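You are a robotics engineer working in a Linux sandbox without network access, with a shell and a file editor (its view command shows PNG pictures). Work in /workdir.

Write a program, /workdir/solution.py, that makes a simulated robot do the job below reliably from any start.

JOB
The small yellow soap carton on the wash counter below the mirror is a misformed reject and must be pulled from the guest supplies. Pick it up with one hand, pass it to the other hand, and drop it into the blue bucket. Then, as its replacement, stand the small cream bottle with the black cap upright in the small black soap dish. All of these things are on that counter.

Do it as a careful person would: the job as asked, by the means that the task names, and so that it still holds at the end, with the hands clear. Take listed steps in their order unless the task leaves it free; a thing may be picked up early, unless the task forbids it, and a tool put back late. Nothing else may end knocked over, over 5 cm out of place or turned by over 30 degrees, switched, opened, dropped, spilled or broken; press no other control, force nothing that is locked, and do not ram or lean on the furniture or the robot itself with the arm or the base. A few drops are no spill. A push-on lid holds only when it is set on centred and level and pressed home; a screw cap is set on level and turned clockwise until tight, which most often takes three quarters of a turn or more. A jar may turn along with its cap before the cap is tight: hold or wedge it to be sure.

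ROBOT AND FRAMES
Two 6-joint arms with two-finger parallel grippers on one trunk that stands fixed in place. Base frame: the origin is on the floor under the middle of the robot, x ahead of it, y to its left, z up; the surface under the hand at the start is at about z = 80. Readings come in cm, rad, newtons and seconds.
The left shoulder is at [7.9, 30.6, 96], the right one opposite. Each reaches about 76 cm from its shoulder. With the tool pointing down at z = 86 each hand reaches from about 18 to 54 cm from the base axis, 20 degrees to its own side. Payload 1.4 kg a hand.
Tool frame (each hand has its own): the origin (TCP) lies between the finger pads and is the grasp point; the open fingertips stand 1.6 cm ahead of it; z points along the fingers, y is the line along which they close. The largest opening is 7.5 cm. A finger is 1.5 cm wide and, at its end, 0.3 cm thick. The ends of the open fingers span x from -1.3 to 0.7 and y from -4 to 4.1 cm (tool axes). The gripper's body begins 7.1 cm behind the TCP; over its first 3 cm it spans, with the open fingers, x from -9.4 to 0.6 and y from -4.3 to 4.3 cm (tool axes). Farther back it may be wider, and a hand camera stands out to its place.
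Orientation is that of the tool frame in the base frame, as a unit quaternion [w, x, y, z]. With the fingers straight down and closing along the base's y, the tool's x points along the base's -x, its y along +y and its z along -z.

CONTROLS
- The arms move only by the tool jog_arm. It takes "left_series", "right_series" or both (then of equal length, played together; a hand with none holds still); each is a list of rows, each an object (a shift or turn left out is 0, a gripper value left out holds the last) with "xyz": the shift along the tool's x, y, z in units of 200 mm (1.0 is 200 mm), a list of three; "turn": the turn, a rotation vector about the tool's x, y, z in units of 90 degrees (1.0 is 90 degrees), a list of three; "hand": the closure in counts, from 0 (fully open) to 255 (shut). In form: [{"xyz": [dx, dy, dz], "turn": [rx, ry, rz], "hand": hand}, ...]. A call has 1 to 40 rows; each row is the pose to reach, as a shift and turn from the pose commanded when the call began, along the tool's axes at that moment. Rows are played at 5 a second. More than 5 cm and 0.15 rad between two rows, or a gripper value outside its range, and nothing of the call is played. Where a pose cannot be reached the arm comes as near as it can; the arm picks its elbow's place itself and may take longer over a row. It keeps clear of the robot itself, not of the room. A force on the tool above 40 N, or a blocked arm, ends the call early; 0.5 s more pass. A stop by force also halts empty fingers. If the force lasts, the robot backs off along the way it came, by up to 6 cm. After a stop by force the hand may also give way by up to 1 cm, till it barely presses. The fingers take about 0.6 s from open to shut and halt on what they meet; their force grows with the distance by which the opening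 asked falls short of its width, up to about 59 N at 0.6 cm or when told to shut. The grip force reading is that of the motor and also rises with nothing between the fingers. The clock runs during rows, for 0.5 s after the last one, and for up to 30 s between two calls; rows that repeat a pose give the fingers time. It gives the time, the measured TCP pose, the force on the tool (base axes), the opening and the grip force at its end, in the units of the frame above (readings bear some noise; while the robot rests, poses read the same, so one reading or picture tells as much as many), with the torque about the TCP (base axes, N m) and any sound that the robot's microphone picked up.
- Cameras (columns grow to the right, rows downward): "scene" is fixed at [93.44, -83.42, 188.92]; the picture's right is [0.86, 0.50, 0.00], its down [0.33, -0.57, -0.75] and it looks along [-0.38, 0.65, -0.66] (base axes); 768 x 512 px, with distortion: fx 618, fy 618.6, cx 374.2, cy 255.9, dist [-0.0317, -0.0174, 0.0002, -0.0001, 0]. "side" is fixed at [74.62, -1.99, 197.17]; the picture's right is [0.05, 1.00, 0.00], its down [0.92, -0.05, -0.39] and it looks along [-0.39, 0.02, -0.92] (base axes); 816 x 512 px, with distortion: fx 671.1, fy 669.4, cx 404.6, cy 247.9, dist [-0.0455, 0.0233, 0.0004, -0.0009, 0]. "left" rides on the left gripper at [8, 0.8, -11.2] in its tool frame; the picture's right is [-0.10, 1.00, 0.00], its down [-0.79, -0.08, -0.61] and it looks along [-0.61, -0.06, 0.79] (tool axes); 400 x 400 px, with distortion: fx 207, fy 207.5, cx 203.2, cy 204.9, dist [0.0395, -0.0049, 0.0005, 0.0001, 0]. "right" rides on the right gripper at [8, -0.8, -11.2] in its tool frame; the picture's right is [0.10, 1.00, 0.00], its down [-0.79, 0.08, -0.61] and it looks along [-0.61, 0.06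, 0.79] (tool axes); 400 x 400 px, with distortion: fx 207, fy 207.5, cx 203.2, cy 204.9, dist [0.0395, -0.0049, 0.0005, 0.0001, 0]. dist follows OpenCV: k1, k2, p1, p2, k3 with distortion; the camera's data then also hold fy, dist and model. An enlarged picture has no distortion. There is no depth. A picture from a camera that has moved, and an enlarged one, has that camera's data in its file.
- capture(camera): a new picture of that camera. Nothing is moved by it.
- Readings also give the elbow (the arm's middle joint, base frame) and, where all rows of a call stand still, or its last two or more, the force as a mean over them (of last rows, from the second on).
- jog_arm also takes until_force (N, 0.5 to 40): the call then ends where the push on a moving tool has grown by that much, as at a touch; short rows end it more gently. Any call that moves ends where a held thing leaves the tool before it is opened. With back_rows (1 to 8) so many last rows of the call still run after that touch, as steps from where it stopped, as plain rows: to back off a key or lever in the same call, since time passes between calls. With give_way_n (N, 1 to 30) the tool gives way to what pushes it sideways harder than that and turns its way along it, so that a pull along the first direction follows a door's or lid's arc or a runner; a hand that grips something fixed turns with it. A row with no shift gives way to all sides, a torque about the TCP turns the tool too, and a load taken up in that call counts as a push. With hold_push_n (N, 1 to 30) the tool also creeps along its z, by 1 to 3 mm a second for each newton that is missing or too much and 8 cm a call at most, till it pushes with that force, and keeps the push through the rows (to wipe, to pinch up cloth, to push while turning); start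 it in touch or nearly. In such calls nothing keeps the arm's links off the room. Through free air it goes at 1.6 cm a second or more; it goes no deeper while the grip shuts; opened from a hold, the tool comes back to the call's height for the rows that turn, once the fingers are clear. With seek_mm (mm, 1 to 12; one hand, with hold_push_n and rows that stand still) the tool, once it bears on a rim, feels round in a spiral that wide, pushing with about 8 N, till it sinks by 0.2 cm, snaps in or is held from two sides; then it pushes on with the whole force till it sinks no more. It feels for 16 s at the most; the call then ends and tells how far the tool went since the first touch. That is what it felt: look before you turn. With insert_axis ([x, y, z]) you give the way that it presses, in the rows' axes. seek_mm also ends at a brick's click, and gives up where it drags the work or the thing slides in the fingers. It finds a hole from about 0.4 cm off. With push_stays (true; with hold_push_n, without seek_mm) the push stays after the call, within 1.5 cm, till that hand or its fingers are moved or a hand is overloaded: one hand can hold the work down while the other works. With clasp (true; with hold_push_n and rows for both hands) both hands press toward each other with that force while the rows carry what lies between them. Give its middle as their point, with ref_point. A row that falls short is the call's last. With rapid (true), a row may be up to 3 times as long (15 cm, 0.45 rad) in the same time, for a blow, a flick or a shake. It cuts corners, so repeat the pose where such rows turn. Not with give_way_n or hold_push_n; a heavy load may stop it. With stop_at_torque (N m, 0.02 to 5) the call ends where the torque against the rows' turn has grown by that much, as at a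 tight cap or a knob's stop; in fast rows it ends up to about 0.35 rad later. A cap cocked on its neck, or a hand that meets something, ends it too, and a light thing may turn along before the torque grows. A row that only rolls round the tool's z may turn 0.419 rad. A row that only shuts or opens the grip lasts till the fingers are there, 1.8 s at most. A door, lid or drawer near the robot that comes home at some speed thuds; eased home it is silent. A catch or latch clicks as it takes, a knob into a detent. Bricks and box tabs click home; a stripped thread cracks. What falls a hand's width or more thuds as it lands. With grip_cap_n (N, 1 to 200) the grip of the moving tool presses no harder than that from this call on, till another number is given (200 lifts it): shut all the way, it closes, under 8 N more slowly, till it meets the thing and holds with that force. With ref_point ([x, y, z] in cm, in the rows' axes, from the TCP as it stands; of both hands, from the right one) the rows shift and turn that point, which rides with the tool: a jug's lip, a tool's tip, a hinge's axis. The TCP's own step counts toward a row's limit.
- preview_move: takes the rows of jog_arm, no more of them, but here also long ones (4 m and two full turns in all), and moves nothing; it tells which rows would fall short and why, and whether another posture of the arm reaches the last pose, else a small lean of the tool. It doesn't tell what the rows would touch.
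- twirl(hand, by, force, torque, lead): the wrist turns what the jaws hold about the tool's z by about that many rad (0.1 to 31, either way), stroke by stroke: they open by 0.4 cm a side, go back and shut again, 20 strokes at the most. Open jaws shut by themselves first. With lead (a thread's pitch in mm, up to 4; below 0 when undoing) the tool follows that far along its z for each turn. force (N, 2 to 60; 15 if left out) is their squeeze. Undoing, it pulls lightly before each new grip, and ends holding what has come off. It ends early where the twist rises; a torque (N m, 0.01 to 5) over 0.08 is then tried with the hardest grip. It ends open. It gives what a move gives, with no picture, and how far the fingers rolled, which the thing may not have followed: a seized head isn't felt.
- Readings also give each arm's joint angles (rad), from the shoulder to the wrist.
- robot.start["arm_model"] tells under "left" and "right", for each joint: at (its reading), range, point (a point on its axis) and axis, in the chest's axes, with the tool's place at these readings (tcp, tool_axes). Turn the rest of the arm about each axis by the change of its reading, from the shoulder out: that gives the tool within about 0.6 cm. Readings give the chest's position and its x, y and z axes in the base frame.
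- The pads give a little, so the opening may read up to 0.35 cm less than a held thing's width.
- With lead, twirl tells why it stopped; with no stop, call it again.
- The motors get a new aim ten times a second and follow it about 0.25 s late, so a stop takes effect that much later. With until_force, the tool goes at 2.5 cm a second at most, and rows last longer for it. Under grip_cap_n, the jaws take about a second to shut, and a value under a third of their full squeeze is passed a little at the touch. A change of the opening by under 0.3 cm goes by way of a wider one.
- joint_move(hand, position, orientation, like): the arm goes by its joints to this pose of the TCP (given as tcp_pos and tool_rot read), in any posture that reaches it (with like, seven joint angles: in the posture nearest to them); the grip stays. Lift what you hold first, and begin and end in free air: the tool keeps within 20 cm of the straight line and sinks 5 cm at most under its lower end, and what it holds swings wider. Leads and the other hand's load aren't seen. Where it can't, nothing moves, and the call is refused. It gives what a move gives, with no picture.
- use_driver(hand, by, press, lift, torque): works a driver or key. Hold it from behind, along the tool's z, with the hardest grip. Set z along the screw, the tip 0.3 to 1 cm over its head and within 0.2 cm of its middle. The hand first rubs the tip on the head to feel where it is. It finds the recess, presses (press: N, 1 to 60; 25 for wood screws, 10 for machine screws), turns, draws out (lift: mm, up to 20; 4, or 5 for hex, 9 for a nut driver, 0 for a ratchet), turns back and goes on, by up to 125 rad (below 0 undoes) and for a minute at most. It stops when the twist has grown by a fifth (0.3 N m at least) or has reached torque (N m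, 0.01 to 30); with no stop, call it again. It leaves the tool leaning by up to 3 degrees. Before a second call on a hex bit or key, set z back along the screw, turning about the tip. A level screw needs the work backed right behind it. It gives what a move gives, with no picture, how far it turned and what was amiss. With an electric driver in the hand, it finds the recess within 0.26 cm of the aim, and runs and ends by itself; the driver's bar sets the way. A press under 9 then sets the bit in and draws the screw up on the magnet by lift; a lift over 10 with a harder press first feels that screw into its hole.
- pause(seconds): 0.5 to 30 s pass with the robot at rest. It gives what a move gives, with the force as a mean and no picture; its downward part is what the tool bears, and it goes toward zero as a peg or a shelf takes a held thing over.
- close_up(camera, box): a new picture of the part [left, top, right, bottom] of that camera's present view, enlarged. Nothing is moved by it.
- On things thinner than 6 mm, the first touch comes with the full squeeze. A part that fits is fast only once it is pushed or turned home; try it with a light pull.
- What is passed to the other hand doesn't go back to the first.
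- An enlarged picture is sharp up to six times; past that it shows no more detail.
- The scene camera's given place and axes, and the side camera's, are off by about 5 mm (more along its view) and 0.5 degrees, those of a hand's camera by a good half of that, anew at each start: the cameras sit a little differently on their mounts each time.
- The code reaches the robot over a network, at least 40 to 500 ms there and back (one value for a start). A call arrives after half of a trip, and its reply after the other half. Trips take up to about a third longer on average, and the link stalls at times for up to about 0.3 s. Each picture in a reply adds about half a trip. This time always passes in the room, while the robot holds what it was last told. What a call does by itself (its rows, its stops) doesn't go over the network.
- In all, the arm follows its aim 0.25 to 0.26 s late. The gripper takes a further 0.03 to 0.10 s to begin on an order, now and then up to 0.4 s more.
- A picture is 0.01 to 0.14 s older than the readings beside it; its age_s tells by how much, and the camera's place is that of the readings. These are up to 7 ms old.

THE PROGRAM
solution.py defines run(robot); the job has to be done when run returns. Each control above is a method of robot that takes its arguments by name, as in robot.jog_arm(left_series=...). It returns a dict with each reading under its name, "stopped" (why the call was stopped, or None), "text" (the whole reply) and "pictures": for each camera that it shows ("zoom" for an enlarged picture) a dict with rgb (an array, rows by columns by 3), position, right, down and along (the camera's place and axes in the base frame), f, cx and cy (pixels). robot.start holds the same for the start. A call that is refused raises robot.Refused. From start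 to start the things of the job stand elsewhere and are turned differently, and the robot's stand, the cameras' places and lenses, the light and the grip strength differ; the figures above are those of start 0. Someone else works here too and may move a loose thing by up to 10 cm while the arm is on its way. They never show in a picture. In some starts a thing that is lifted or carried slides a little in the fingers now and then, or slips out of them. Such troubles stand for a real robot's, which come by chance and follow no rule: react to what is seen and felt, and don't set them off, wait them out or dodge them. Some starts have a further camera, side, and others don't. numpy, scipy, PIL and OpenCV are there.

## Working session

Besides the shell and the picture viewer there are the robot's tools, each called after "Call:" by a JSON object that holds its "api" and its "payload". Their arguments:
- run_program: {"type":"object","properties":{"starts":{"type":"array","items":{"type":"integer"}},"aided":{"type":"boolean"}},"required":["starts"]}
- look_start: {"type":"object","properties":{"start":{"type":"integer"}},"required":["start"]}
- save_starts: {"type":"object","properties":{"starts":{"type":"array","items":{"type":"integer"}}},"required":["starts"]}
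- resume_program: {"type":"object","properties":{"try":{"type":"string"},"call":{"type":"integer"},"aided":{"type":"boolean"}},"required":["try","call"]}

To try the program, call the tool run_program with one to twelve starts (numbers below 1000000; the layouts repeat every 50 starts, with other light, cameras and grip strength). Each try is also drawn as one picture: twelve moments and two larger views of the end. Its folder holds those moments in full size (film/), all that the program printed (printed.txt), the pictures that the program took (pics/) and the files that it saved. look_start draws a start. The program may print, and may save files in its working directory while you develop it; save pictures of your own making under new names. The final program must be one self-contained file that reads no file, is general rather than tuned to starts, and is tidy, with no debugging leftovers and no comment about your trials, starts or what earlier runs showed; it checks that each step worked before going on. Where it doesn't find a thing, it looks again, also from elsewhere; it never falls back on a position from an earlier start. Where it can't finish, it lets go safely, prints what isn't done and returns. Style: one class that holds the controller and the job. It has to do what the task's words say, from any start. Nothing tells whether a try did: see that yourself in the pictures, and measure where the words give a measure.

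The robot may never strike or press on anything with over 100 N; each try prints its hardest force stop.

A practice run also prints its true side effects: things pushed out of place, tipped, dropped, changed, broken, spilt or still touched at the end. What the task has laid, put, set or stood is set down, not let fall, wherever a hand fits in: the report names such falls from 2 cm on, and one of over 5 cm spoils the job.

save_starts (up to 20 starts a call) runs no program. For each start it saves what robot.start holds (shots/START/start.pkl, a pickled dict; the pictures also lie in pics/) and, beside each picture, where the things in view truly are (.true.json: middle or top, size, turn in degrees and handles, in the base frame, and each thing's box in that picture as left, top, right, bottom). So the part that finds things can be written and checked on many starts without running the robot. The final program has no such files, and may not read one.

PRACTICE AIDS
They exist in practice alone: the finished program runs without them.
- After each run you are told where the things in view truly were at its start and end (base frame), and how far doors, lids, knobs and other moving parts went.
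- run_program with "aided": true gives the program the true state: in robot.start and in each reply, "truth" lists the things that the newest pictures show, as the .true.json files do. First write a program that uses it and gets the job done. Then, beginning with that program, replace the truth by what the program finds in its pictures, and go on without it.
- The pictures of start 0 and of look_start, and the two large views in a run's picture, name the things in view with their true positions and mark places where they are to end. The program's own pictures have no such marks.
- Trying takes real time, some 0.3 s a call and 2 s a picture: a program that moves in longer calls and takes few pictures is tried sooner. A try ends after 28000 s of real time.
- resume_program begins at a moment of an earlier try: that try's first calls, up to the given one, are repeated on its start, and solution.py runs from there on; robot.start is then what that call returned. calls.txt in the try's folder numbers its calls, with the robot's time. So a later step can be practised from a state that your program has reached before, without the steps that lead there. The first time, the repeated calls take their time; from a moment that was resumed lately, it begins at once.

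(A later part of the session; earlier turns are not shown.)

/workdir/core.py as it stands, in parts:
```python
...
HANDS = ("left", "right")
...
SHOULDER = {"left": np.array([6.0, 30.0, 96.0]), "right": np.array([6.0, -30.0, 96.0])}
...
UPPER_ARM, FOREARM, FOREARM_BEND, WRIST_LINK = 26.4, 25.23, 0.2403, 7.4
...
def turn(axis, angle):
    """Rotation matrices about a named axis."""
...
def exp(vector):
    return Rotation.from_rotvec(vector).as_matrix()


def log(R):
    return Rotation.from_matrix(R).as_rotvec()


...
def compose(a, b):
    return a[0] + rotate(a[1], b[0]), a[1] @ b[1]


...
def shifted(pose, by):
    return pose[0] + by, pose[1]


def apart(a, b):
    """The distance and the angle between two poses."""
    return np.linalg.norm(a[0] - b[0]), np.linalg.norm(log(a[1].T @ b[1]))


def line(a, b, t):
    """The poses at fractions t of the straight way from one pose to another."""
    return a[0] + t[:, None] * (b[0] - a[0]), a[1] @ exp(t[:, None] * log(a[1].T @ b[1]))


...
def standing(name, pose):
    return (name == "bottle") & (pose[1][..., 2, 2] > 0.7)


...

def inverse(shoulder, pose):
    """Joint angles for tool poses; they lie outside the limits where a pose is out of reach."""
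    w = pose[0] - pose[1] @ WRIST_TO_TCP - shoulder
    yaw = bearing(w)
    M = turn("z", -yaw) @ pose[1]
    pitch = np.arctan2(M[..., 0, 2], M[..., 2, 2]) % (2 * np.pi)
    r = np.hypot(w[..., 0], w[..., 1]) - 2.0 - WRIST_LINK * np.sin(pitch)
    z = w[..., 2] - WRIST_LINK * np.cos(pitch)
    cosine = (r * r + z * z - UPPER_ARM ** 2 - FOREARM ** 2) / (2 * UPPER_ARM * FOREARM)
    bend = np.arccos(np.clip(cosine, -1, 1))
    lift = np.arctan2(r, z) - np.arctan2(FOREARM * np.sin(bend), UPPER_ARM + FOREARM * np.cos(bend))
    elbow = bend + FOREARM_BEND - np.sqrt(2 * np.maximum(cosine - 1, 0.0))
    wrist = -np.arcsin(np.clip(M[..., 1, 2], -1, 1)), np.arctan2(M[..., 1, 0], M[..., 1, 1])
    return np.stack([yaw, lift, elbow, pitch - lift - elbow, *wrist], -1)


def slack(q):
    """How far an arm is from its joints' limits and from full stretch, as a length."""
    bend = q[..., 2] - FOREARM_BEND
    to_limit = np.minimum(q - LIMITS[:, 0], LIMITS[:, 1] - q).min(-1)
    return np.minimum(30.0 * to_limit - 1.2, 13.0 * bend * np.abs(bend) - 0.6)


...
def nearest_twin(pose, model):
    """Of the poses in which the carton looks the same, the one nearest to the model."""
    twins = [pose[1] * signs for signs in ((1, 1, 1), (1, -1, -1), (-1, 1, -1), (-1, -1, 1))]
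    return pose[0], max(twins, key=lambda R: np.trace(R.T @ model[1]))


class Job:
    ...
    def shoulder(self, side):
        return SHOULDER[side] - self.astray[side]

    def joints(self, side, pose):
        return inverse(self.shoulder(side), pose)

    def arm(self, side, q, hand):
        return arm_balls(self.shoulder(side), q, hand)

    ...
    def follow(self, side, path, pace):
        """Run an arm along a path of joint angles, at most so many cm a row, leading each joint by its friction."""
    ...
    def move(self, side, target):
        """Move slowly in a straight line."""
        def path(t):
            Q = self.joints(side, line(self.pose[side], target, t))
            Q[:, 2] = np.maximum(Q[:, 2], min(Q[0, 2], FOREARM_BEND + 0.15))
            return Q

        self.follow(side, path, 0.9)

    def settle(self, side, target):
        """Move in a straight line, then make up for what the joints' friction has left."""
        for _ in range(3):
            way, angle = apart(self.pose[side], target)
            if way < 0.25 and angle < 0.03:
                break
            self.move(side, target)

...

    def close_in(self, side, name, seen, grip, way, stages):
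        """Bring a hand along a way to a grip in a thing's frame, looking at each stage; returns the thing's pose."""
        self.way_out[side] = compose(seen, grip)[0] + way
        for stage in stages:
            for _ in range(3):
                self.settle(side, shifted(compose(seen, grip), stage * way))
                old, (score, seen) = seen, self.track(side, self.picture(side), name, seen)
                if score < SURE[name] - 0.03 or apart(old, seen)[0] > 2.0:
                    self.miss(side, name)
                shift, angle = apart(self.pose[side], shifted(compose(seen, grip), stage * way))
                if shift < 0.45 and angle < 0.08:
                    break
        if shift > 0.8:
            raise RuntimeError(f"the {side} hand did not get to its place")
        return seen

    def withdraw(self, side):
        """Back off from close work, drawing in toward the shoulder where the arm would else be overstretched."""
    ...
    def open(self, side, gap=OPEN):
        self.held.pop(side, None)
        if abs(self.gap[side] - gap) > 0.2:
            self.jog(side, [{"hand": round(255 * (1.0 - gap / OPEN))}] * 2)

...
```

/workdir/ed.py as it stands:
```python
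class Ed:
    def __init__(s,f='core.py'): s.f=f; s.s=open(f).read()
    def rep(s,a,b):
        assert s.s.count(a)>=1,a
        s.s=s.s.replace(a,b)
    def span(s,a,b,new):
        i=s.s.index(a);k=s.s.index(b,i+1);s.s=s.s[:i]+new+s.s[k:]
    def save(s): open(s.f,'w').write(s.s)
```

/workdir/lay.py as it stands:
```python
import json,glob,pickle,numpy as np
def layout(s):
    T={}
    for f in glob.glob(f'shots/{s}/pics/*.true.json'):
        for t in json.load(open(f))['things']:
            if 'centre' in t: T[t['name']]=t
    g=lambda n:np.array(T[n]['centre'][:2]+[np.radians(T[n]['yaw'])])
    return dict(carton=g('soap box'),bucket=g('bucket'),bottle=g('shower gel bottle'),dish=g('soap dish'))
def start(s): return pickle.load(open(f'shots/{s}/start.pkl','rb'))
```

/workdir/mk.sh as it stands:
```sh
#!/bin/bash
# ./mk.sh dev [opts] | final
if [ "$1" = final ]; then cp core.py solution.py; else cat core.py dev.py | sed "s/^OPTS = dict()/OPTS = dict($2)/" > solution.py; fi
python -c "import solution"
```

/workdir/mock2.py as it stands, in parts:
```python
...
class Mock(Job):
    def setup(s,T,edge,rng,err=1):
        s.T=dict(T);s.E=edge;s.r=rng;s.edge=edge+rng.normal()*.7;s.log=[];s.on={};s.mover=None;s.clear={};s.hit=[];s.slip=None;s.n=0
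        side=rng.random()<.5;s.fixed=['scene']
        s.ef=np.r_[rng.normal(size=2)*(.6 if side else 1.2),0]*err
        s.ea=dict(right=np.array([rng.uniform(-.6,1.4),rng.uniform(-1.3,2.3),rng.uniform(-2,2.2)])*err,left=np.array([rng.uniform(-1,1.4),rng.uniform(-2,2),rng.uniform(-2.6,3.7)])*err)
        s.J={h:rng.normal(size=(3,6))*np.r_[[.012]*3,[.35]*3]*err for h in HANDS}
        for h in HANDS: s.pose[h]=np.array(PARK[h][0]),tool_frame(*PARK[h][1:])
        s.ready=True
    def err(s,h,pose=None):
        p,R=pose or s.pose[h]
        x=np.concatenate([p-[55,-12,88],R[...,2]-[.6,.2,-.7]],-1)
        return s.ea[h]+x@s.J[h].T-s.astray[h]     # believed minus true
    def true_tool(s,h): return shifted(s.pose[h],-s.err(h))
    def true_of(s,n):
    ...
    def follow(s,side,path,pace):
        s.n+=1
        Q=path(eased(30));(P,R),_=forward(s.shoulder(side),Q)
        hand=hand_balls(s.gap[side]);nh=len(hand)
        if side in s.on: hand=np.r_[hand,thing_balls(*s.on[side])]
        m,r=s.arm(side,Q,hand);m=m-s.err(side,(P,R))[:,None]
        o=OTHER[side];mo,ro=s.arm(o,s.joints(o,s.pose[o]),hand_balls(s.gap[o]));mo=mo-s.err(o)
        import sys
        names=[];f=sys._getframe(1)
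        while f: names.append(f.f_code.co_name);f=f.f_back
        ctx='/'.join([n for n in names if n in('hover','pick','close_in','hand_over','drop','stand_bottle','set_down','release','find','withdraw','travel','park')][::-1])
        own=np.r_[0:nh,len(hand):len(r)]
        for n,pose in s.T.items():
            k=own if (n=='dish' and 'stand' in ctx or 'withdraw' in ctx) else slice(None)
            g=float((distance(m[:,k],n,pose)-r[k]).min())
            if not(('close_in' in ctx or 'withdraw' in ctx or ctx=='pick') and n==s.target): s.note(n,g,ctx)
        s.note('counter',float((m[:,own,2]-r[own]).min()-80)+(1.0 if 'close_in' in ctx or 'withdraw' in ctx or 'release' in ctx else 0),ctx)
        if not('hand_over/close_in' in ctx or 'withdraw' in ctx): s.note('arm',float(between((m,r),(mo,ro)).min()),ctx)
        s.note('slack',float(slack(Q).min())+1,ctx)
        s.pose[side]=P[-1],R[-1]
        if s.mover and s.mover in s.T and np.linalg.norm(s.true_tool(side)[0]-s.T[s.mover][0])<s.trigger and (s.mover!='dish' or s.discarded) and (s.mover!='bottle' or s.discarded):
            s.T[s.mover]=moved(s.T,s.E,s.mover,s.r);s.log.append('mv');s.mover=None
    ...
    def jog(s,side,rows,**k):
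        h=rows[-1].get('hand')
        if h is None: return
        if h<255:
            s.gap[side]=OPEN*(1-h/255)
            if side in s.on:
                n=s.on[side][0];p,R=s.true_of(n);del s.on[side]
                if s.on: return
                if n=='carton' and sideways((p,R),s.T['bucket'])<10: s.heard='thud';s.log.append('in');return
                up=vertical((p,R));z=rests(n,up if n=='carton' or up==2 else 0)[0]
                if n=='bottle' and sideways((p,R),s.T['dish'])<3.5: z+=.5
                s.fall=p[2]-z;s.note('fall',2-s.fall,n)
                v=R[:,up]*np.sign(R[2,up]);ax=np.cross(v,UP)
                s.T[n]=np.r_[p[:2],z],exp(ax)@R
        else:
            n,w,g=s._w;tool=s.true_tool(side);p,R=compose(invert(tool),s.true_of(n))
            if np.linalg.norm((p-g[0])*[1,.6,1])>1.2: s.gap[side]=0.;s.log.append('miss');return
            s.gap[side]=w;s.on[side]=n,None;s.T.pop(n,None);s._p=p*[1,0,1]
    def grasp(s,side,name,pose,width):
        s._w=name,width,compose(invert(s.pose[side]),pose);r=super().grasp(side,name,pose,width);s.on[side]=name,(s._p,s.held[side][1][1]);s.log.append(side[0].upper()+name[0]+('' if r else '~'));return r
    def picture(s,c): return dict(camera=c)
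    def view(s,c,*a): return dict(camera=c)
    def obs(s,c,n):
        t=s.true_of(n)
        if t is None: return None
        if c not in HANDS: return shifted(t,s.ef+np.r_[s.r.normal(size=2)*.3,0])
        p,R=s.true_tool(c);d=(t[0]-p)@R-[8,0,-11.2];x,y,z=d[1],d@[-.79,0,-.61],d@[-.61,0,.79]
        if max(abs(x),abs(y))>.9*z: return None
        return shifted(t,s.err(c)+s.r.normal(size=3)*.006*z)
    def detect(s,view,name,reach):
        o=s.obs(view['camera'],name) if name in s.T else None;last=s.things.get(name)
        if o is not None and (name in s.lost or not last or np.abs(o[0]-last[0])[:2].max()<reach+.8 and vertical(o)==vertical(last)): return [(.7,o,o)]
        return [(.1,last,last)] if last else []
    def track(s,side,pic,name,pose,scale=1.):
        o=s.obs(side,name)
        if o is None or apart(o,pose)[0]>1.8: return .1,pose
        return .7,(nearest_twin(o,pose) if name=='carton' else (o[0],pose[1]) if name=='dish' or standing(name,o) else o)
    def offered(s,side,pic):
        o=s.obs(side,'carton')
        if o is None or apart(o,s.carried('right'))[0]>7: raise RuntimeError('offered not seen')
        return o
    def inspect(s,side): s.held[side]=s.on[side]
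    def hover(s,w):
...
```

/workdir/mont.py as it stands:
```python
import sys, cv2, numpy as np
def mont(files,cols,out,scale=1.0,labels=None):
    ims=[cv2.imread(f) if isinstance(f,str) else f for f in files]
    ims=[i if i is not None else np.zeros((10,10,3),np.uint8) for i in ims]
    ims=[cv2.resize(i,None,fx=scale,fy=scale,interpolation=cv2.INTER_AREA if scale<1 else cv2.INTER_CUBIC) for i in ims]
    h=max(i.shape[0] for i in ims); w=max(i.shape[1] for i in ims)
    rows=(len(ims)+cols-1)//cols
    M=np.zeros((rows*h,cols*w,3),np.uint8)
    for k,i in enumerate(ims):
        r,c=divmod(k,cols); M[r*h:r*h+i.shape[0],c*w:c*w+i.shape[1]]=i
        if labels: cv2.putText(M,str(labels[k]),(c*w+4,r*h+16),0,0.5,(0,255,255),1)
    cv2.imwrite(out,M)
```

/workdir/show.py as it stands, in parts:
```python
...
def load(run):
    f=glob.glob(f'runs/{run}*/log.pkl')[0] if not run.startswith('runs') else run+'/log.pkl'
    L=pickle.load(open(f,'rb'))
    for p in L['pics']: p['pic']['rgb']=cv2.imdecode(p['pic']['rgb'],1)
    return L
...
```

```bash
cd /workdir && cat tr.sh; grep -v 'detect\|  fit' runs/028_start20/trace.txt | cut -c1-170 | head -150
```

```text
#!/bin/bash
# ./tr.sh RUN_START [from] [to]: compact trace
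grep -v -E "detect #[0-9]+ (scene|side)|^ *[0-9.]+ (find|inspect|close_in)|  gap" runs/$1*/trace.txt | awk -v a=${2:-0} -v b=${3:-9999} '$1>=a && $1<=b' | sed -E "s/array\(//g; s/\), 'z',/ z/; s/ +/ /g; s/\[ /[/g" | cut -c1-135
   0.0 travel right (array([ 32., -32., 106.]), 'z', array([ 0.41,  0.15, -0.9 ]))
   5.1 calibrate right 
   5.1   mount [0.17 0.13 0.04]
   5.1 find bucket
   5.1 travel left (array([ 24.,  42., 106.]), 'z', array([ 0.43,  0.  , -0.9 ]))
  14.5 calibrate left 
  14.5   mount [0.08 0.   0.09]
  14.5 find carton
  14.5 pick carton
  14.5 travel left (array([ 24.,  42., 106.]), 'z', array([ 0.43,  0.  , -0.9 ]))
  14.5 open right 7.5
  14.5   gap {'left': 7.5, 'right': 7.5}
  14.5 travel right (array([66.68, -4.6 , 88.19]), 'z', array([ 0.76,  0.1 , -0.64]))
  29.3   short 0.8
  31.2   move right at [66.86 -4.61 88.46] off [ 0.18 -0.01  0.27] 0.7 F [ 0.6 -0.3  0.9]
  31.2 align  
  31.2   astray {'left': array([ 0.84, -0.9 , -1.23]), 'right': array([ 0.84, -0.9 , -1.23])}
  31.2 close_in right carton (array([67.54, -4.61, 80.75]), 'z', array([ 0.05, -0.01,  1.  ])) (array([1.22, 0.44, 0.84]), 'z', array([-0.65, -0.4 , -0.64]))  
  35.4   move right at [66.19 -4.27 84.46] off [-0.1   0.21 -0.12] 0.5 F [-6.5 -2.3  0.8]
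  37.2   move right at [66.24 -4.51 84.35] off [-0.05 -0.03 -0.23] 0.2 F [4.7 2.5 0.5]
  39.3   move right at [66.5  -4.83 84.26] off [-0.18 -0.14 -0.53] 0.7 F [-3.3 -0.7  0.8]
  41.1   move right at [66.48 -4.81 84.05] off [-0.2  -0.12 -0.74] 1.1 F [6.9 4.2 0.3]
  43.0   move right at [67.04 -4.42 86.03] off [0.36 0.27 1.24] 1.8 F [-2.5 -0.7  0. ]
  99.4   move right at [64.13 -5.61 82.12] off [-2.89 -1.21 -2.69] 7.6 F [ 2.  -0.1  5.2]
 117.2   reply stopped in row 40 (right hand): the arm was blocked (hand on something outside); the commanded pose is now the measured one None 7.5 7.5
 117.2   move right at [64.37 -5.64 82.31] off [-2.65 -1.24 -2.5 ] 6.9 F [ 8.4  3.6 -0.3]
 117.2 !! the right arm was stopped: stopped in row 40 (right hand): the arm was blocked (hand on something outside); the commanded pose is now the measured one
 117.2 open right 7.5
 117.2   gap {'left': 7.5, 'right': 7.5}
 122.3   move right at [61.7  -6.31 86.85] off [-0.88 -0.34 -1.3 ] 3.8 F [ 1.8  0.5 -1.8]
 122.3 find carton
 122.3 pick carton
 122.3 travel left (array([ 24.,  42., 106.]), 'z', array([ 0.43,  0.  , -0.9 ]))
 128.8 open right 7.5
 128.8   gap {'left': 7.5, 'right': 7.5}
 128.8 travel right (array([66.69, -4.56, 88.19]), 'z', array([ 0.76,  0.07, -0.64]))
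 140.8   short 1.5
 142.6   move right at [66.73 -4.32 88.49] off [0.05 0.24 0.3 ] 0.6 F [-2.  -1.4  0.7]
 142.6 align  
 142.6   astray {'left': array([ 1.12, -0.85, -1.33]), 'right': array([ 1.12, -0.85, -1.33])}
 142.6 close_in right carton (array([67.64, -4.76, 80.79]), 'z', array([0.04, 0.01, 1.  ])) (array([1.22, 0.44, 0.84]), 'z', array([-0.65, -0.4 , -0.64]))  
 146.6   move right at [66.17 -4.7  84.21] off [-0.21 -0.12 -0.41] 0.8 F [-2.8 -1.5  1.4]
 148.4   move right at [66.22 -4.67 83.94] off [-0.16 -0.09 -0.68] 0.3 F [-4.5 -2.5 -1.8]
 150.3   move right at [66.41 -4.6  84.73] off [ 0.03 -0.02  0.11] 0.5 F [-4.9 -1.8 -0.4]
 152.5   move right at [66.42 -4.73 81.06] off [-0.3  -0.18 -0.88] 1.4 F [ 7.4  4.  -1. ]
 154.3   move right at [67.09 -4.28 83.03] off [0.37 0.27 1.09] 1.9 F [-9.9 -4.7 -0.6]
 156.1   move right at [66.63 -4.63 81.6 ] off [-0.09 -0.08 -0.34] 0.8 F [5.4 2.9 0.2]
 174.6   reply stopped in row 40 (right hand): the arm was blocked (hand on something outside); the commanded pose is now the measured one None 7.5 7.5
 174.6   move right at [66.93 -4.45 82.13] off [-0.18  0.02  0.33] 1.9 F [-3.9  4.8  8.7]
 174.6 !! the right arm was stopped: stopped in row 40 (right hand): the arm was blocked (hand on something outside); the commanded pose is now the measured one
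 174.6 open right 7.5
 174.6   gap {'left': 7.5, 'right': 7.5}
 179.8   move right at [64.57 -5.39 86.89] off [-0.88 -0.44 -1.3 ] 3.7 F [ 1.   0.1 -1.4]
 179.8 find carton
 179.8 travel left (array([ 24.,  42., 106.]), 'z', array([ 0.43,  0.  , -0.9 ]))
 179.8 travel right (array([ 32., -32., 106.]), 'z', array([ 0.41,  0.15, -0.9 ]))
 194.3 pick carton
 194.3 travel left (array([ 24.,  42., 106.]), 'z', array([ 0.43,  0.  , -0.9 ]))
 194.3 open right 7.5
 194.3   gap {'left': 7.5, 'right': 7.5}
 194.3 travel right (array([66.31, -4.42, 88.19]), 'z', array([ 0.76,  0.07, -0.64]))
 208.0 align  
 208.0   astray {'left': array([ 1.5 , -1.06, -1.26]), 'right': array([ 1.5 , -1.06, -1.26])}
 208.0 close_in right carton (array([67.19, -4.55, 80.75]), 'z', array([ 0.06, -0.  ,  1.  ])) (array([1.22, 0.44, 0.84]), 'z', array([-0.65, -0.4 , -0.64]))  
 211.6   move right at [65.87 -4.28 84.53] off [-0.08  0.1  -0.06] 0.6 F [-1.4  0.2  1.2]
 211.6   move right at [65.87 -4.28 84.53] off [-0.46  0.29 -0.29] 1.9 F [-1.4  0.2  1.2]
 211.6 !! the right arm has no smooth way
 211.6 open right 7.5
 211.6   gap {'left': 7.5, 'right': 7.5}
 214.6   move right at [64.8  -4.84 87.03] off [-0.22 -0.08 -1.14] 0.7 F [ 3.9  2.1 -1.8]
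 214.6 find carton
 214.6 travel left (array([ 24.,  42., 106.]), 'z', array([ 0.43,  0.  , -0.9 ]))
 214.6 travel right (array([ 32., -32., 106.]), 'z', array([ 0.41,  0.15, -0.9 ]))
 226.1 pick carton
 226.1 travel left (array([ 24.,  42., 106.]), 'z', array([ 0.43,  0.  , -0.9 ]))
 226.1 open right 7.5
 226.1   gap {'left': 7.5, 'right': 7.5}
 226.1 travel right (array([64.56, -5.01, 90.12]), 'z', array([ 0.76,  0.09, -0.64]))
 237.6 align  
 237.6   astray {'left': array([ 0.89, -0.57, -1.37]), 'right': array([ 0.89, -0.57, -1.37])}
 237.6 travel left (array([ 24.,  42., 106.]), 'z', array([ 0.43,  0.  , -0.9 ]))
 237.6 open right 7.5
 237.6   gap {'left': 7.5, 'right': 7.5}
 237.6 travel right (array([66.85, -4.69, 88.19]), 'z', array([ 0.76,  0.05, -0.64]))
 247.3 align  
 247.3   astray {'left': array([ 1.03, -0.64, -1.23]), 'right': array([ 1.03, -0.64, -1.23])}
 247.3 close_in right carton (array([67.78, -4.93, 80.78]), 'z', array([0.05, 0.01, 1.  ])) (array([1.22, 0.44, 0.84]), 'z', array([-0.65, -0.4 , -0.64]))  
 251.1   move right at [66.83 -4.66 84.94] off [0.29 0.07 0.33] 0.9 F [-5.3 -2.8  2.1]
 253.1   FORCE [0.1, -0.1, 0.2] [-15.0, -7.4, -0.6]
 253.1   move right at [66.27 -4.76 84.18] off [-0.27 -0.03 -0.43] 0.8 F [-15.   -7.4  -0.6]
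 254.9   move right at [66.76 -4.68 84.47] off [ 0.22  0.05 -0.14] 0.4 F [ 3.7  1.5 -0.4]
 254.9   move right at [66.76 -4.68 84.47] off [-0.24  0.19 -0.35] 1.8 F [ 3.7  1.5 -0.4]
 254.9 !! the right arm has no smooth way
 254.9 open right 7.5
 254.9   gap {'left': 7.5, 'right': 7.5}
 257.7   move right at [65.12 -5.23 86.76] off [-0.49 -0.13 -1.42] 1.3 F [-3.1 -2.2 -2. ]
 257.7 find carton
 257.7 travel left (array([ 24.,  42., 106.]), 'z', array([ 0.43,  0.  , -0.9 ]))
 257.7 travel right (array([ 32., -32., 106.]), 'z', array([ 0.41,  0.15, -0.9 ]))
 269.4 pick carton
 269.4 travel left (array([ 24.,  42., 106.]), 'z', array([ 0.43,  0.  , -0.9 ]))
 269.4 open right 7.5
 269.4   gap {'left': 7.5, 'right': 7.5}
 269.4 travel right (array([65.98, -4.71, 88.19]), 'z', array([ 0.76,  0.05, -0.64]))
 284.1 align  
 284.1   astray {'left': array([ 1.72, -0.69, -1.22]), 'right': array([ 1.72, -0.69, -1.22])}
 284.1 close_in right carton (array([66.84, -4.92, 80.75]), 'z', array([0.06, 0.  , 1.  ])) (array([1.22, 0.44, 0.84]), 'z', array([-0.65, -0.4 , -0.64]))  
 287.3   move right at [65.57 -4.57 85.06] off [-0.03  0.17  0.48] 0.2 F [0.4 1.1 1.6]
 289.1   move right at [65.52 -4.69 84.05] off [-0.08  0.05 -0.53] 0.4 F [-3.9 -0.8  0.5]
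 291.0   move right at [65.41 -4.83 84.01] off [-0.19 -0.09 -0.57] 0.7 F [ 1.2  1.  -1.1]
 291.0   move right at [65.41 -4.83 84.01] off [-0.75  0.09 -0.83] 1.3 F [ 1.2  1.  -1.1]
 291.0 !! the right arm has no smooth way
 291.0 open right 7.5
 291.0   gap {'left': 7.5, 'right': 7.5}
 293.9   move right at [64.65 -5.1  87.85] off [-0.02  0.01 -0.31] 0.3 F [ 1.8  0.  -1.7]
 293.9 find carton
 293.9 travel left (array([ 24.,  42., 106.]), 'z', array([ 0.43,  0.  , -0.9 ]))
 293.9 travel right (array([ 32., -32., 106.]), 'z', array([ 0.41,  0.15, -0.9 ]))
 307.0 pick carton
 307.0 travel left (array([ 24.,  42., 106.]), 'z', array([ 0.43,  0.  , -0.9 ]))
 307.0 open right 7.5
 307.0   gap {'left': 7.5, 'right': 7.5}
 307.0 travel right (array([65.76, -5.21, 89.15]), 'z', array([ 0.74,  0.21, -0.64]))
 319.4 align  
 319.4   astray {'left': array([ 0.78, -0.61, -1.27]), 'right': array([ 0.78, -0.61, -1.27])}
 319.4 close_in right carton (array([67.71, -4.93, 80.77]), 'z', array([0.05, 0.01, 1.  ])) (array([1.15, 0.55, 0.84]), 'z', array([-0.59, -0.49, -0.64]))  
 322.9   move right at [66.72 -4.74 84.84] off [0.23 0.14 0.24] 0.7 F [-10.7  -5.7   1. ]
 324.8   move right at [66.52 -4.87 84.53] off [ 0.03  0.01 -0.07] 0.0 F [ 0.9 -0.3 -0.7]
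 326.9   move right at [66.76 -4.84 82.17] off [-0.02  0.03  0.29] 0.2 F [-10.4  -3.9   2.4]
 328.7   move right at [67.02 -4.9  81.99] off [ 0.24 -0.03  0.11] 0.6 F [-2.5 -0.8  2. ]
 330.5   move right at [66.85 -4.64 81.95] off [0.07 0.23 0.07] 0.2 F [2.9 0.8 1.9]
 330.5 grasp right carton (array([68.15, -4.76, 80.9 ]), 'z', array([0.1 , 0.04, 0.99])) 4.2
 333.7   gap {'left': 7.5, 'right': 4.54}
 337.1   reply stopped in row 12 (right hand): the held thing left the tool; the commanded pose is now the measured one None 7.5 1.65
 337.1   move right at [65.56 -5.22 86.69] off [-0.35 -0.21 -1.25] 1.9 F [ 3.3  0.9 -1.1]
 337.1 !! the carton slipped out of the right hand
 337.1 open right 7.5
 340.6   gap {'left': 7.5, 'right': 7.5}
 343.9   move right at [63.44 -6.04 92.64] off [-0.26 -0.08 -0.55] 0.8 F [ 4.   1.2 -0.6]
 343.9 find carton
 343.9 travel left (array([ 24.,  42., 106.]), 'z', array([ 0.43,  0.  , -0.9 ]))
 343.9 travel right (array([ 32., -32., 106.]), 'z', array([ 0.41,  0.15, -0.9 ]))
 354.1 pick carton
 354.1 travel left (array([ 24.,  42., 106.]), 'z', array([ 0.43,  0.  , -0.9 ]))
 354.1 open right 7.5
 354.1   gap {'left': 7.5, 'right': 7.5}
 354.1 travel right (array([65.06, -5.08, 88.19]), 'z', array([ 0.75,  0.16, -0.64]))
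 367.1 align  
 367.1   astray {'left': array([ 1.53, -0.51, -1.28]), 'right': array([ 1.53, -0.51, -1.28])}
 367.1 close_in right carton (array([66.46, -4.94, 80.7 ]), 'z', array([0.05, 0.03, 1.  ])) (array([-1.85,  0.  ,  0.84]), 'z', array([ 0.77,  0.  , -0.64]))  
```

```bash
cd /workdir && cat > t_s20.py <<'EOF'
from off import *
L=pickle.load(open('runs/028_start20/log.pkl','rb'))
for i,p in enumerate(L['pics']):
    if p['cam']=='right' and p['pose']['right'][0][2]<90:
        q=inverse(SHOULDER['right']-p['astray']['right'],p['pose']['right'])
        T=[t for t in p['truth'] if t['name']=='soap box' and 'centre' in t]
        print(i,p['t'],p['pose']['right'][0],'q',q,'slack %.1f'%slack(q),T[0]['centre'] if T else '',T[0]['yaw'] if T else '')
EOF
python t_s20.py | head -50; grep -n "" runs/028_start20/calls.txt | sed -n 14,40p | cut -c1-200; grep -v 'detect\|  fit' runs/028_start20/trace.txt | cut -c1-170 | sed -n 150,215p
```

```text
1 0 [ 39.38 -29.94  88.44] q [-0.    0.47  1.63  1.06 -0.01 -0.01] slack 13.0 [67.9, -5.3, 80.8] 153.0
12 31.2 [66.86 -4.61 88.46] q [0.44 1.1  0.75 0.44 0.25 0.2 ] slack 2.7 [67.9, -5.3, 80.8] 153.0
13 37.2 [66.24 -4.51 84.35] q [0.42 1.2  0.71 0.43 0.23 0.24] slack 2.3 [67.9, -5.3, 80.8] 153.0
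14 43.0 [67.04 -4.42 86.03] q [0.42 1.28 0.5  0.57 0.23 0.24] slack 0.3 [67.9, -5.3, 80.8] 153.0
19 142.6 [66.73 -4.32 88.49] q [0.43 1.14 0.7  0.45 0.25 0.22] slack 2.1 [68.1, -5.4, 80.8] 153.0
20 150.3 [66.41 -4.6  84.73] q [0.43 1.26 0.59 0.5  0.26 0.24] slack 1.0 [68.1, -5.4, 80.8] 153.0
21 156.1 [66.63 -4.63 81.6 ] q [0.43 1.41 0.38 0.6  0.26 0.26] slack -0.3 [68.1, -5.4, 80.8] 153.0
29 208.0 [66.12 -4.34 88.1 ] q [0.43 1.14 0.72 0.44 0.26 0.23] slack 2.4 [68.1, -5.4, 80.8] 153.0
30 211.6 [65.87 -4.28 84.53] q [0.43 1.27 0.57 0.53 0.24 0.25] slack 0.8 [68.1, -5.4, 80.8] 153.0
41 247.3 [66.69 -4.76 88.09] q [0.43 1.18 0.64 0.49 0.28 0.23] slack 1.5 [68.1, -5.4, 80.8] 153.0
42 254.9 [66.76 -4.68 84.47] q [0.43 1.31 0.49 0.56 0.27 0.26] slack 0.2 [68.1, -5.4, 80.8] 153.0
50 284.1 [66.02 -4.66 88.24] q [0.44 1.12 0.76 0.42 0.28 0.25] slack 2.9 [68.1, -5.4, 80.8] 153.0
51 291.0 [65.41 -4.83 84.01] q [0.43 1.26 0.61 0.51 0.25 0.26] slack 1.2 [68.1, -5.4, 80.8] 153.0
59 319.4 [65.42 -5.21 88.99] q [0.39 1.08 0.8  0.41 0.09 0.08] slack 3.4 [68.1, -5.4, 80.8] 153.0
60 324.8 [66.52 -4.87 84.53] q [0.4  1.19 0.73 0.4  0.13 0.13] slack 2.5 [68.1, -5.4, 80.8] 153.0
61 330.5 [66.85 -4.64 81.95] q [0.4  1.31 0.58 0.47 0.12 0.12] slack 0.9 [68.1, -5.4, 80.8] 153.0
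67 367.1 [64.96 -5.12 88.28] q [0.42 1.   0.98 0.3  0.16 0.14] slack 6.5 [67.6, -5.3, 80.8] -168.0
68 372.2 [64.84 -5.23 84.57] q [0.41 1.14 0.84 0.36 0.15 0.13] slack 4.1 [67.6, -5.3, 80.8] -168.0
69 374.4 [64.81 -5.47 84.93] q [0.4  1.16 0.77 0.44 0.13 0.13] slack 3.0 [67.6, -5.3, 80.8] -168.0
70 378.3 [64.99 -5.56 81.93] q [0.4  1.21 0.79 0.38 0.12 0.12] slack 3.3 [67.6, -5.3, 80.8] -168.0
71 384.7 [64.72 -5.78 86.34] q [0.4  1.2  0.6  0.61 0.12 0.12] slack 1.0 [66.9, -5.5, 85.0] -167.0
88 479.9 [ 63.35 -13.24  86.41] q [ 0.31  0.82  1.48 -0.15  0.19  0.12] slack 19.4 [50.7, 19.0, 82.5] -18.0
89 483.8 [ 67.86 -12.72  85.24] q [ 0.3   1.02  1.16 -0.03  0.18  0.11] slack 10.5 [50.7, 19.0, 82.5] -18.0
90 489.9 [ 67.45 -12.99  85.17] q [ 0.3   1.01  1.17 -0.01  0.18  0.12] slack 10.7 [50.7, 19.0, 82.5] -18.0
91 494.2 [ 67.76 -12.73  85.6 ] q [0.3  1.05 1.05 0.13 0.17 0.13] slack 7.8 [50.7, 19.0, 82.5] -18.0
92 501.2 [ 70.08 -12.96  82.6 ] q [0.28 1.39 0.42 0.52 0.16 0.12] slack -0.2 [50.7, 19.0, 82.5] -18.0
97 560.8 [ 63.3  -13.86  86.24] q [ 0.29  0.82  1.52 -0.19  0.1   0.06] slack 20.7 [50.7, 19.0, 82.5] -18.0
98 567.8 [ 67.98 -13.12  85.37] q [ 0.28  1.02  1.19 -0.07  0.08  0.05] slack 11.1 [50.7, 19.0, 82.5] -18.0
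99 573.8 [ 67.56 -13.41  85.69] q [ 0.27  1.    1.19 -0.03  0.07  0.06] slack 11.2 [50.7, 19.0, 82.5] -18.0
100 578.1 [ 70.82 -12.57  84.4 ] q [0.27 1.22 0.8  0.17 0.06 0.05] slack 3.5 [50.7, 19.0, 82.5] -18.0
101 580.5 [ 71.26 -12.8   84.71] q [0.26 1.27 0.66 0.28 0.05 0.06] slack 1.7 [50.7, 19.0, 82.5] -18.0
102 587.1 [ 70.84 -12.92  87.35] q [0.26 1.25 0.58 0.4  0.05 0.07] slack 0.9 [50.7, 19.0, 82.5] -18.0
103 596.2 [ 58.19 -26.04  88.11] q [ 0.04  0.57  1.83 -0.19 -0.12 -0.07] slack 32.1 [50.7, 19.0, 82.5] -18.0
106 603.5 [ 48.   -33.47  88.14] q [-0.17  0.27  2.29 -0.33 -0.3  -0.2 ] slack 21.7 [50.7, 19.0, 82.5] -18.0
107 603.5 [ 48.   -33.47  88.14] q [-0.17  0.27  2.29 -0.33 -0.3  -0.2 ] slack 21.7 [50.7, 19.0, 82.5] -18.0
108 606.9 [ 50.73 -32.63  85.97] q [-0.14  0.41  2.19 -0.37 -0.28 -0.18] slack 24.5 [50.7, 19.0, 82.5] -18.0
109 606.9 [ 50.73 -32.63  85.97] q [-0.14  0.41  2.19 -0.37 -0.28 -0.18] slack 24.5 [50.7, 19.0, 82.5] -18.0
110 614.9 [ 43.54 -34.3   87.58] q [-0.23  0.15  2.48 -0.39 -0.34 -0.23] slack 16.0 [50.7, 19.0, 82.5] -18.0
111 614.9 [ 43.54 -34.3   87.58] q [-0.23  0.15  2.48 -0.39 -0.34 -0.23] slack 16.0 [50.7, 19.0, 82.5] -18.0
14:14 29.3 s jog_arm
15:15 31.2 s jog_arm
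16:16 31.3 s close_up
17:17 31.5 s close_up
18:18 32.6 s close_up
19:19 35.4 s jog_arm
20:20 37.2 s jog_arm
21:21 37.3 s close_up
22:22 39.3 s jog_arm
23:23 41.1 s jog_arm
24:24 43.0 s jog_arm
25:25 43.1 s close_up
26:26 52.0 s jog_arm
27:27 60.6 s jog_arm
28:28 69.3 s jog_arm
29:29 77.9 s jog_arm
30:30 86.5 s jog_arm
31:31 95.1 s jog_arm
32:32 99.4 s jog_arm
33:33 108.1 s jog_arm
34:34 117.2 s jog_arm
35:35 119.3 s pause
36:36 122.3 s jog_arm
37:37 122.4 s close_up
38:38 122.6 s close_up
39:39 128.8 s jog_arm
40:40 140.8 s jog_arm
 367.1 close_in right carton (array([66.46, -4.94, 80.7 ]), 'z', array([0.05, 0.03, 1.  ])) (array([-1.85,  0.  ,  0.84]), 'z', array([ 0.77,  0.  , -0.64]))  
 370.4   move right at [64.62 -5.36 84.34] off [-0.08 -0.05 -0.23] 0.4 F [-7.  -3.7  0.3]
 372.2   move right at [64.84 -5.23 84.57] off [ 0.14  0.08 -0.  ] 0.5 F [-0.9  0.6 -0.3]
 374.4   move right at [64.81 -5.47 84.93] off [-0.15  0.12  0.07] 0.3 F [-6.7 -3.4 -0.4]
 376.4   move right at [65.07 -5.54 82.34] off [0.12 0.05 0.41] 0.4 F [-1.1  0.5  1.9]
 378.3   move right at [64.99 -5.56 81.93] off [ 0.04  0.03 -0.  ] 0.3 F [-2.7 -0.5  2.6]
 378.3 grasp right carton (array([66.76, -5.18, 80.77]), 'z', array([0.15, 0.03, 0.99])) 4.2
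 381.9   gap {'left': 7.5, 'right': 4.14}
 384.7   move right at [64.72 -5.78 86.34] off [-0.49 -0.32 -1.57] 2.5 F [11.   4.3 -3.3]
 384.7 inspect right
 384.7   grip [-0.32  0.05  1.92] [   0. -126.    0.] true [-0.7  -0.21  2.47] tilt 2
 384.7 hand_over
 384.7 travel left (array([ 24.,  42., 106.]), 'z', array([ 0.43,  0.  , -0.9 ]))
 384.7 travel right (array([ 49.92, -15.49,  90.63]), 'z', array([ 0.47,  0.86, -0.21]))
 395.9 inspect right
 395.9   grip [-0.24 -0.07  1.97] [  -0. -126.    0.] true [-0.53 -0.72  1.73] tilt 33
 395.9 open left 4.6
 397.5   gap {'left': 4.6, 'right': 4.14}
 397.5 travel left (array([43.96, -7.78, 93.49]), 'z', array([ 0.83, -0.51, -0.21]))
 410.6 align  
 410.6   astray {'left': array([ 1.55, -0.58, -0.47]), 'right': array([ 1.53, -0.51, -1.28])}
 410.6 close_in left carton (array([ 51.05, -13.68,  90.88]), 'z', array([-0.14, -0.55,  0.83])) (array([1.4, 0. , 0. ]), 'z', array([-0., -1.,  0.]))  
 417.4   move left at [43.88 -7.64 93.29] off [ 0.07  0.2  -0.37] 0.3 F [ 0.1  1.2 -2.6]
 419.2   move left at [43.76 -7.86 93.67] off [-0.05 -0.02  0.01] 0.5 F [ 0.4  0.6 -3.2]
 422.3   move left at [ 48.47 -11.08  93.09] off [ 0.09 -0.08  0.6 ] 1.2 F [-3.8  2.1  0.8]
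 424.3   move left at [ 48.36 -11.02  92.43] off [-0.02 -0.02 -0.06] 0.5 F [-1.6  2.   1.8]
 426.9   move left at [ 51.84 -12.8   91.85] off [-0.06  0.03  0.13] 0.4 F [-3.8  2.8  1.4]
 426.9 grasp left carton (array([ 51.09, -13.8 ,  91.11]), 'z', array([-0.16, -0.54,  0.83])) 1.7
 430.1   gap {'left': 1.65, 'right': 4.14}
 430.1 open right
 431.3   gap {'left': 1.65, 'right': 7.5}
 431.3 open right 7.5
 431.3   gap {'left': 1.65, 'right': 7.5}
 434.2   move right at [ 47.24 -20.47  92.25] off [0.17 0.07 0.15] 0.6 F [ 3.2  0.4 -2.2]
 434.2 drop
 434.2 travel right (array([ 32., -32., 106.]), 'z', array([ 0.41,  0.15, -0.9 ]))
 443.6 inspect left
 443.6   grip [ 1.35 -0.11 -0.27] [  -1. -128.  126.] true [ 1.44 -0.23  0.54] tilt 34
 443.6 find bucket
 443.6 travel left (array([ 57.57,  16.37, 117.07]), 'z', array([ 0.85, -0.3 , -0.44]))
 460.1 open left
 461.9   reply None thud 7.5 7.5
 461.9   gap {'left': 7.5, 'right': 7.5}
 461.9 travel left (array([ 24.,  42., 106.]), 'z', array([ 0.43,  0.  , -0.9 ]))
 469.8 find bottle
 469.8 pick bottle
 469.8 travel left (array([ 24.,  42., 106.]), 'z', array([ 0.43,  0.  , -0.9 ]))
 469.8 open right 7.5
 469.8   gap {'left': 7.5, 'right': 7.5}
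 469.8 travel right (array([ 63.47, -13.19,  86.65]), 'z', array([ 0.84,  0.07, -0.54]))
 479.9 align  
 479.9   astray {'left': array([ 1.34, -0.2 , -0.77]), 'right': array([ 1.32, -0.13, -1.59])}
 479.9 close_in right bottle (array([ 71.61, -12.49,  84.55]), 'z', array([0.01, 0.01, 1.  ])) (array([-0.2 , -0.02, -0.5 ]), 'z', array([ 0.84,  0.07, -0.54]))  
 483.8   move right at [ 67.86 -12.72  85.24] off [0.04 0.11 0.07] 0.3 F [-7.1 -2.   1. ]
 486.3   move right at [ 67.69 -13.08  85.01] off [ 0.07  0.1  -0.34] 0.3 F [ 4.1  2.  -1.5]
 488.1   move right at [ 67.55 -13.39  85.09] off [-0.07 -0.21 -0.26] 0.3 F [ 6.1  1.8 -1.6]
 489.9   move right at [ 67.45 -12.99  85.17] off [-0.17  0.19 -0.18] 0.4 F [-1.2 -1.2 -2. ]
 492.4   move right at [ 67.85 -12.97  86.34] off [ 0.15 -0.12  0.76] 0.6 F [-7.5 -2.8  0.4]
 494.2   move right at [ 67.76 -12.73  85.6 ] off [0.06 0.12 0.02] 0.4 F [-2.8 -0.7  1.6]
 496.8   move right at [ 69.96 -13.    81.3 ] off [-1.12 -0.42 -3.17] 4.2 F [ 7.7  2.1 -2.7]
 498.8   move right at [ 72.34 -12.13  88.74] off [1.26 0.45 4.27] 5.9 F [ 0.6 -0.3  1.2]
 501.2   move right at [ 70.08 -12.96  82.6 ] off [-1.   -0.38 -1.87] 3.2 F [-6.4 -1.3  1.4]
 545.6   reply stopped in row 40 (right hand): the arm was blocked (hand on something outside); the commanded pose is now the measured one None 7.5 7.5
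 545.6   move right at [ 68.6  -13.42  82.44] off [-3.52 -0.9  -2.37] 8.8 F [ 4.4  1.6 -1.9]
 545.6 !! the right arm was stopped: stopped in row 40 (right hand): the arm was blocked (hand on something outside); the commanded pose is now the measured one
 545.6 open right 7.5
```

```bash
cd /workdir && cp core.py core_v7a.py && python - <<'EOF'
from ed import Ed
e=Ed('core.py')
e.rep('''def inverse(shoulder, pose):
    """Joint angles for tool poses; they lie outside the limits where a pose is out of reach."""''','''def inverse(shoulder, pose, nearest=False):
    """Joint angles for tool poses; where one is out of reach they lie outside the limits, or else come nearest."""''')
e.rep('''    bend = np.arccos(np.clip(cosine, -1, 1))
''','''    cosine = np.minimum(cosine, 0.985) if nearest else cosine
    bend = np.arccos(np.clip(cosine, -1, 1))
''')
e.rep('''        def path(t):
            Q = self.joints(side, line(self.pose[side], target, t))
            Q[:, 2] = np.maximum(Q[:, 2], min(Q[0, 2], FOREARM_BEND + 0.15))
            return Q

        self.follow(side, path, 0.9)
''','''        self.follow(side, lambda t: inverse(self.shoulder(side), line(self.pose[side], target, t), nearest=True), 0.9)
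''')
e.rep('''    def close_in(self, side, name, seen, grip, way, stages):
        """Bring a hand along a way to a grip in a thing's frame, looking at each stage; returns the thing's pose."""
        self.way_out[side] = compose(seen, grip)[0] + way
        for stage in stages:
            for _ in range(3):
                self.settle(side, shifted(compose(seen, grip), stage * way))
''','''    def close_in(self, side, name, seen, grip, way, stages):
        """Bring a hand along a way to a grip in a thing's frame, looking at each stage; returns the thing's pose.

        An empty hand leans a little about the line of its jaws where that spares the arm a full stretch.
        """
        leans = np.linspace(-0.06, 0.06, 7) * (side not in self.held)

        def goal():
            p, R = shifted(compose(seen, grip), stage * way)
            R = R @ turn("y", leans)
            return p, R[(np.minimum(slack(self.joints(side, (p, R))), 1.5) - 8.0 * np.abs(leans)).argmax()]

        self.way_out[side] = compose(seen, grip)[0] + way
        for stage in stages:
            for _ in range(3):
                self.settle(side, goal())
''')
e.rep("shift, angle = apart(self.pose[side], shifted(compose(seen, grip), stage * way))","shift, angle = apart(self.pose[side], goal())")
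e.save()
EOF
cat v/mock_plain.txt; grep -v '  fit' runs/028_start25/trace.txt | grep -B14 -A6 '!!' | cut -c1-170
```

```text
ok 80 of 80 time 24.2 moves 26 with hits 0
{'carton': [2.0, 3.1, 4.0], 'bottle': [0.9, 1.7, 3.8], 'dish': [0.6, 0.8, 1.0], 'bucket': [0.1, 1.5, 2.7], 'counter': [0.4, 1.1, 1.2], 'arm': [1.6, 2.5, 4.7], 'slack': [0.6, 1.4, 2.4], 'fall': [2.2, 2.3, 2.4]}
[('Rc Lc in Rb', 67), ('Rb up Rc Lc in Rb', 10), ('Rc~ lay Rc Lc in Rb', 2), ('Rb up Rc~ lay Rc Lc in Rb', 1)]
Counter()
Counter()
  26.1 align  
  26.1   astray {'left': array([0.29, 0.35, 0.82]), 'right': array([0.29, 0.35, 0.82])}
  26.1 travel left (array([ 24.,  42., 106.]), 'z', array([ 0.43,  0.  , -0.9 ]))
  26.1 open right 7.5
  26.1   gap {'left': 7.49, 'right': 7.49}
  26.1 travel right (array([58.94, -4.93, 88.31]), 'z', array([ 0.23,  0.6 , -0.77]))
  32.8   FORCE [1.4, 0.3, 1.3] [-14.4, -4.9, -2.2]
  32.8   detect #13 scene bucket 0.89 [52.46 20.3  93.3 ] err [-0.14 -1.    0.1 ] swing [0. 0. 0.]
  32.8   detect #14 side bucket 0.88 [52.12 21.87 93.3 ] err [-0.48  0.57  0.1 ] swing [0. 0. 0.]
  32.8   detect #13 scene dish 0.63 [ 49.71 -20.99  80.8 ] err [-0.49 -0.99  0.  ] swing [0. 0. 0.]
  32.8   detect #14 side dish 0.69 [ 49.98 -19.21  80.8 ] err [-0.22  0.79  0.  ] swing [0. 0. 0.]
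  32.8   detect #13 scene bottle 0.08 [50.16  7.73 84.65] err [ 1.66 10.13  0.15] swing [0. 0. 0.]
  32.8   detect #14 side bottle 0.66 [48.2  -1.7  84.65] err [-0.3   0.7   0.15] swing [0. 0. 0.]
  32.8   detect #15 right carton 0.40 [ 62.54 -10.    80.09] err [-0.46  3.   -0.71] swing [-1.5 -2.4  0. ]
  32.8 !! the right hand does not see the carton where it was
  32.8 find carton
  32.8 travel left (array([ 24.,  42., 106.]), 'z', array([ 0.43,  0.  , -0.9 ]))
  32.8 travel right (array([ 32., -32., 106.]), 'z', array([ 0.41,  0.15, -0.9 ]))
  43.0   detect #16 scene carton 0.84 [ 62.64 -13.96  80.85] err [-0.36 -0.96  0.05] swing [0. 0. 0.]
  43.0   detect #17 side carton 0.92 [ 62.8  -12.29  80.85] err [-0.2   0.71  0.05] swing [0. 0. 0.]
  43.0   detect #18 right carton 0.81 [ 63.87 -12.95  80.85] err [0.87 0.05 0.05] swing [-1.7 -1.1  0. ]
```

```bash
cd /workdir && export OMP_NUM_THREADS=1 OPENBLAS_NUM_THREADS=1 MALLOC_TRIM_THRESHOLD_=1000000000 MALLOC_MMAP_THRESHOLD_=1000000000
python - <<'EOF'
from ed import Ed
e=Ed('mock2.py')
e.rep("        s.ready=True\n","        s.ready=True;s.S={h:exp(np.r_[rng.normal(size=2)*.035,0]*err) for h in HANDS}\n")
e.rep("    def true_tool(s,h): return shifted(s.pose[h],-s.err(h))","    def true_tool(s,h): return s.pose[h][0]-s.err(h),s.S[h].T@s.pose[h][1]\n    def swung(s,h,o): return o if h not in HANDS else (s.pose[h][0]+s.S[h]@(o[0]-s.pose[h][0]),s.S[h]@o[1])")
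e.rep("m,r=s.arm(side,Q,hand);m=m-s.err(side,(P,R))[:,None]","m,r=s.arm(side,Q,hand);k=len(hand);m[:,:k]=P[:,None]+(m[:,:k]-P[:,None])@s.S[side];m=m-s.err(side,(P,R))[:,None]")
e.rep("return [(.7,o,o)]","return [(.7,s.swung(view['camera'],o),o)]")
e.rep("""        o=s.obs(side,name)
        if o is None or apart(o,pose)[0]>1.8: return .1,pose
        return .7,(nearest_twin(o,pose) if name=='carton' else (o[0],pose[1]) if name=='dish' or standing(name,o) else o)""","""        o=s.obs(side,name)
        if o is not None: o=s.swung(side,o)
        if o is None or apart(o,pose)[0]>1.8: return .1,pose
        return .7,(nearest_twin(o,pose) if name=='carton' else (o[0],pose[1]) if name=='dish' or standing(name,o) else o)""")
e.rep("        return o\n    def inspect","        return s.swung(side,o)\n    def inspect")
e.rep("s.on[side]=name,(s._p,s.held[side][1][1])","s.on[side]=name,(s._p,s.held[side][1][1] if name=='carton' else s._R)")
e.rep("s._p=p*[1,0,1]","s._p=p*[1,0,1];s._R=R")
e.rep("def inspect(s,side): s.held[side]=s.on[side]","def inspect(s,side): s.held[side]=s.on[side][0],(s.on[side][1][0],s.held[side][1][1])")
e.save()
EOF
./mk.sh dev && (nohup python mock2.py moved "range(200,300)" 1 > v/mock_moved.txt 2>&1 &)
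```

```text
(no output)
```

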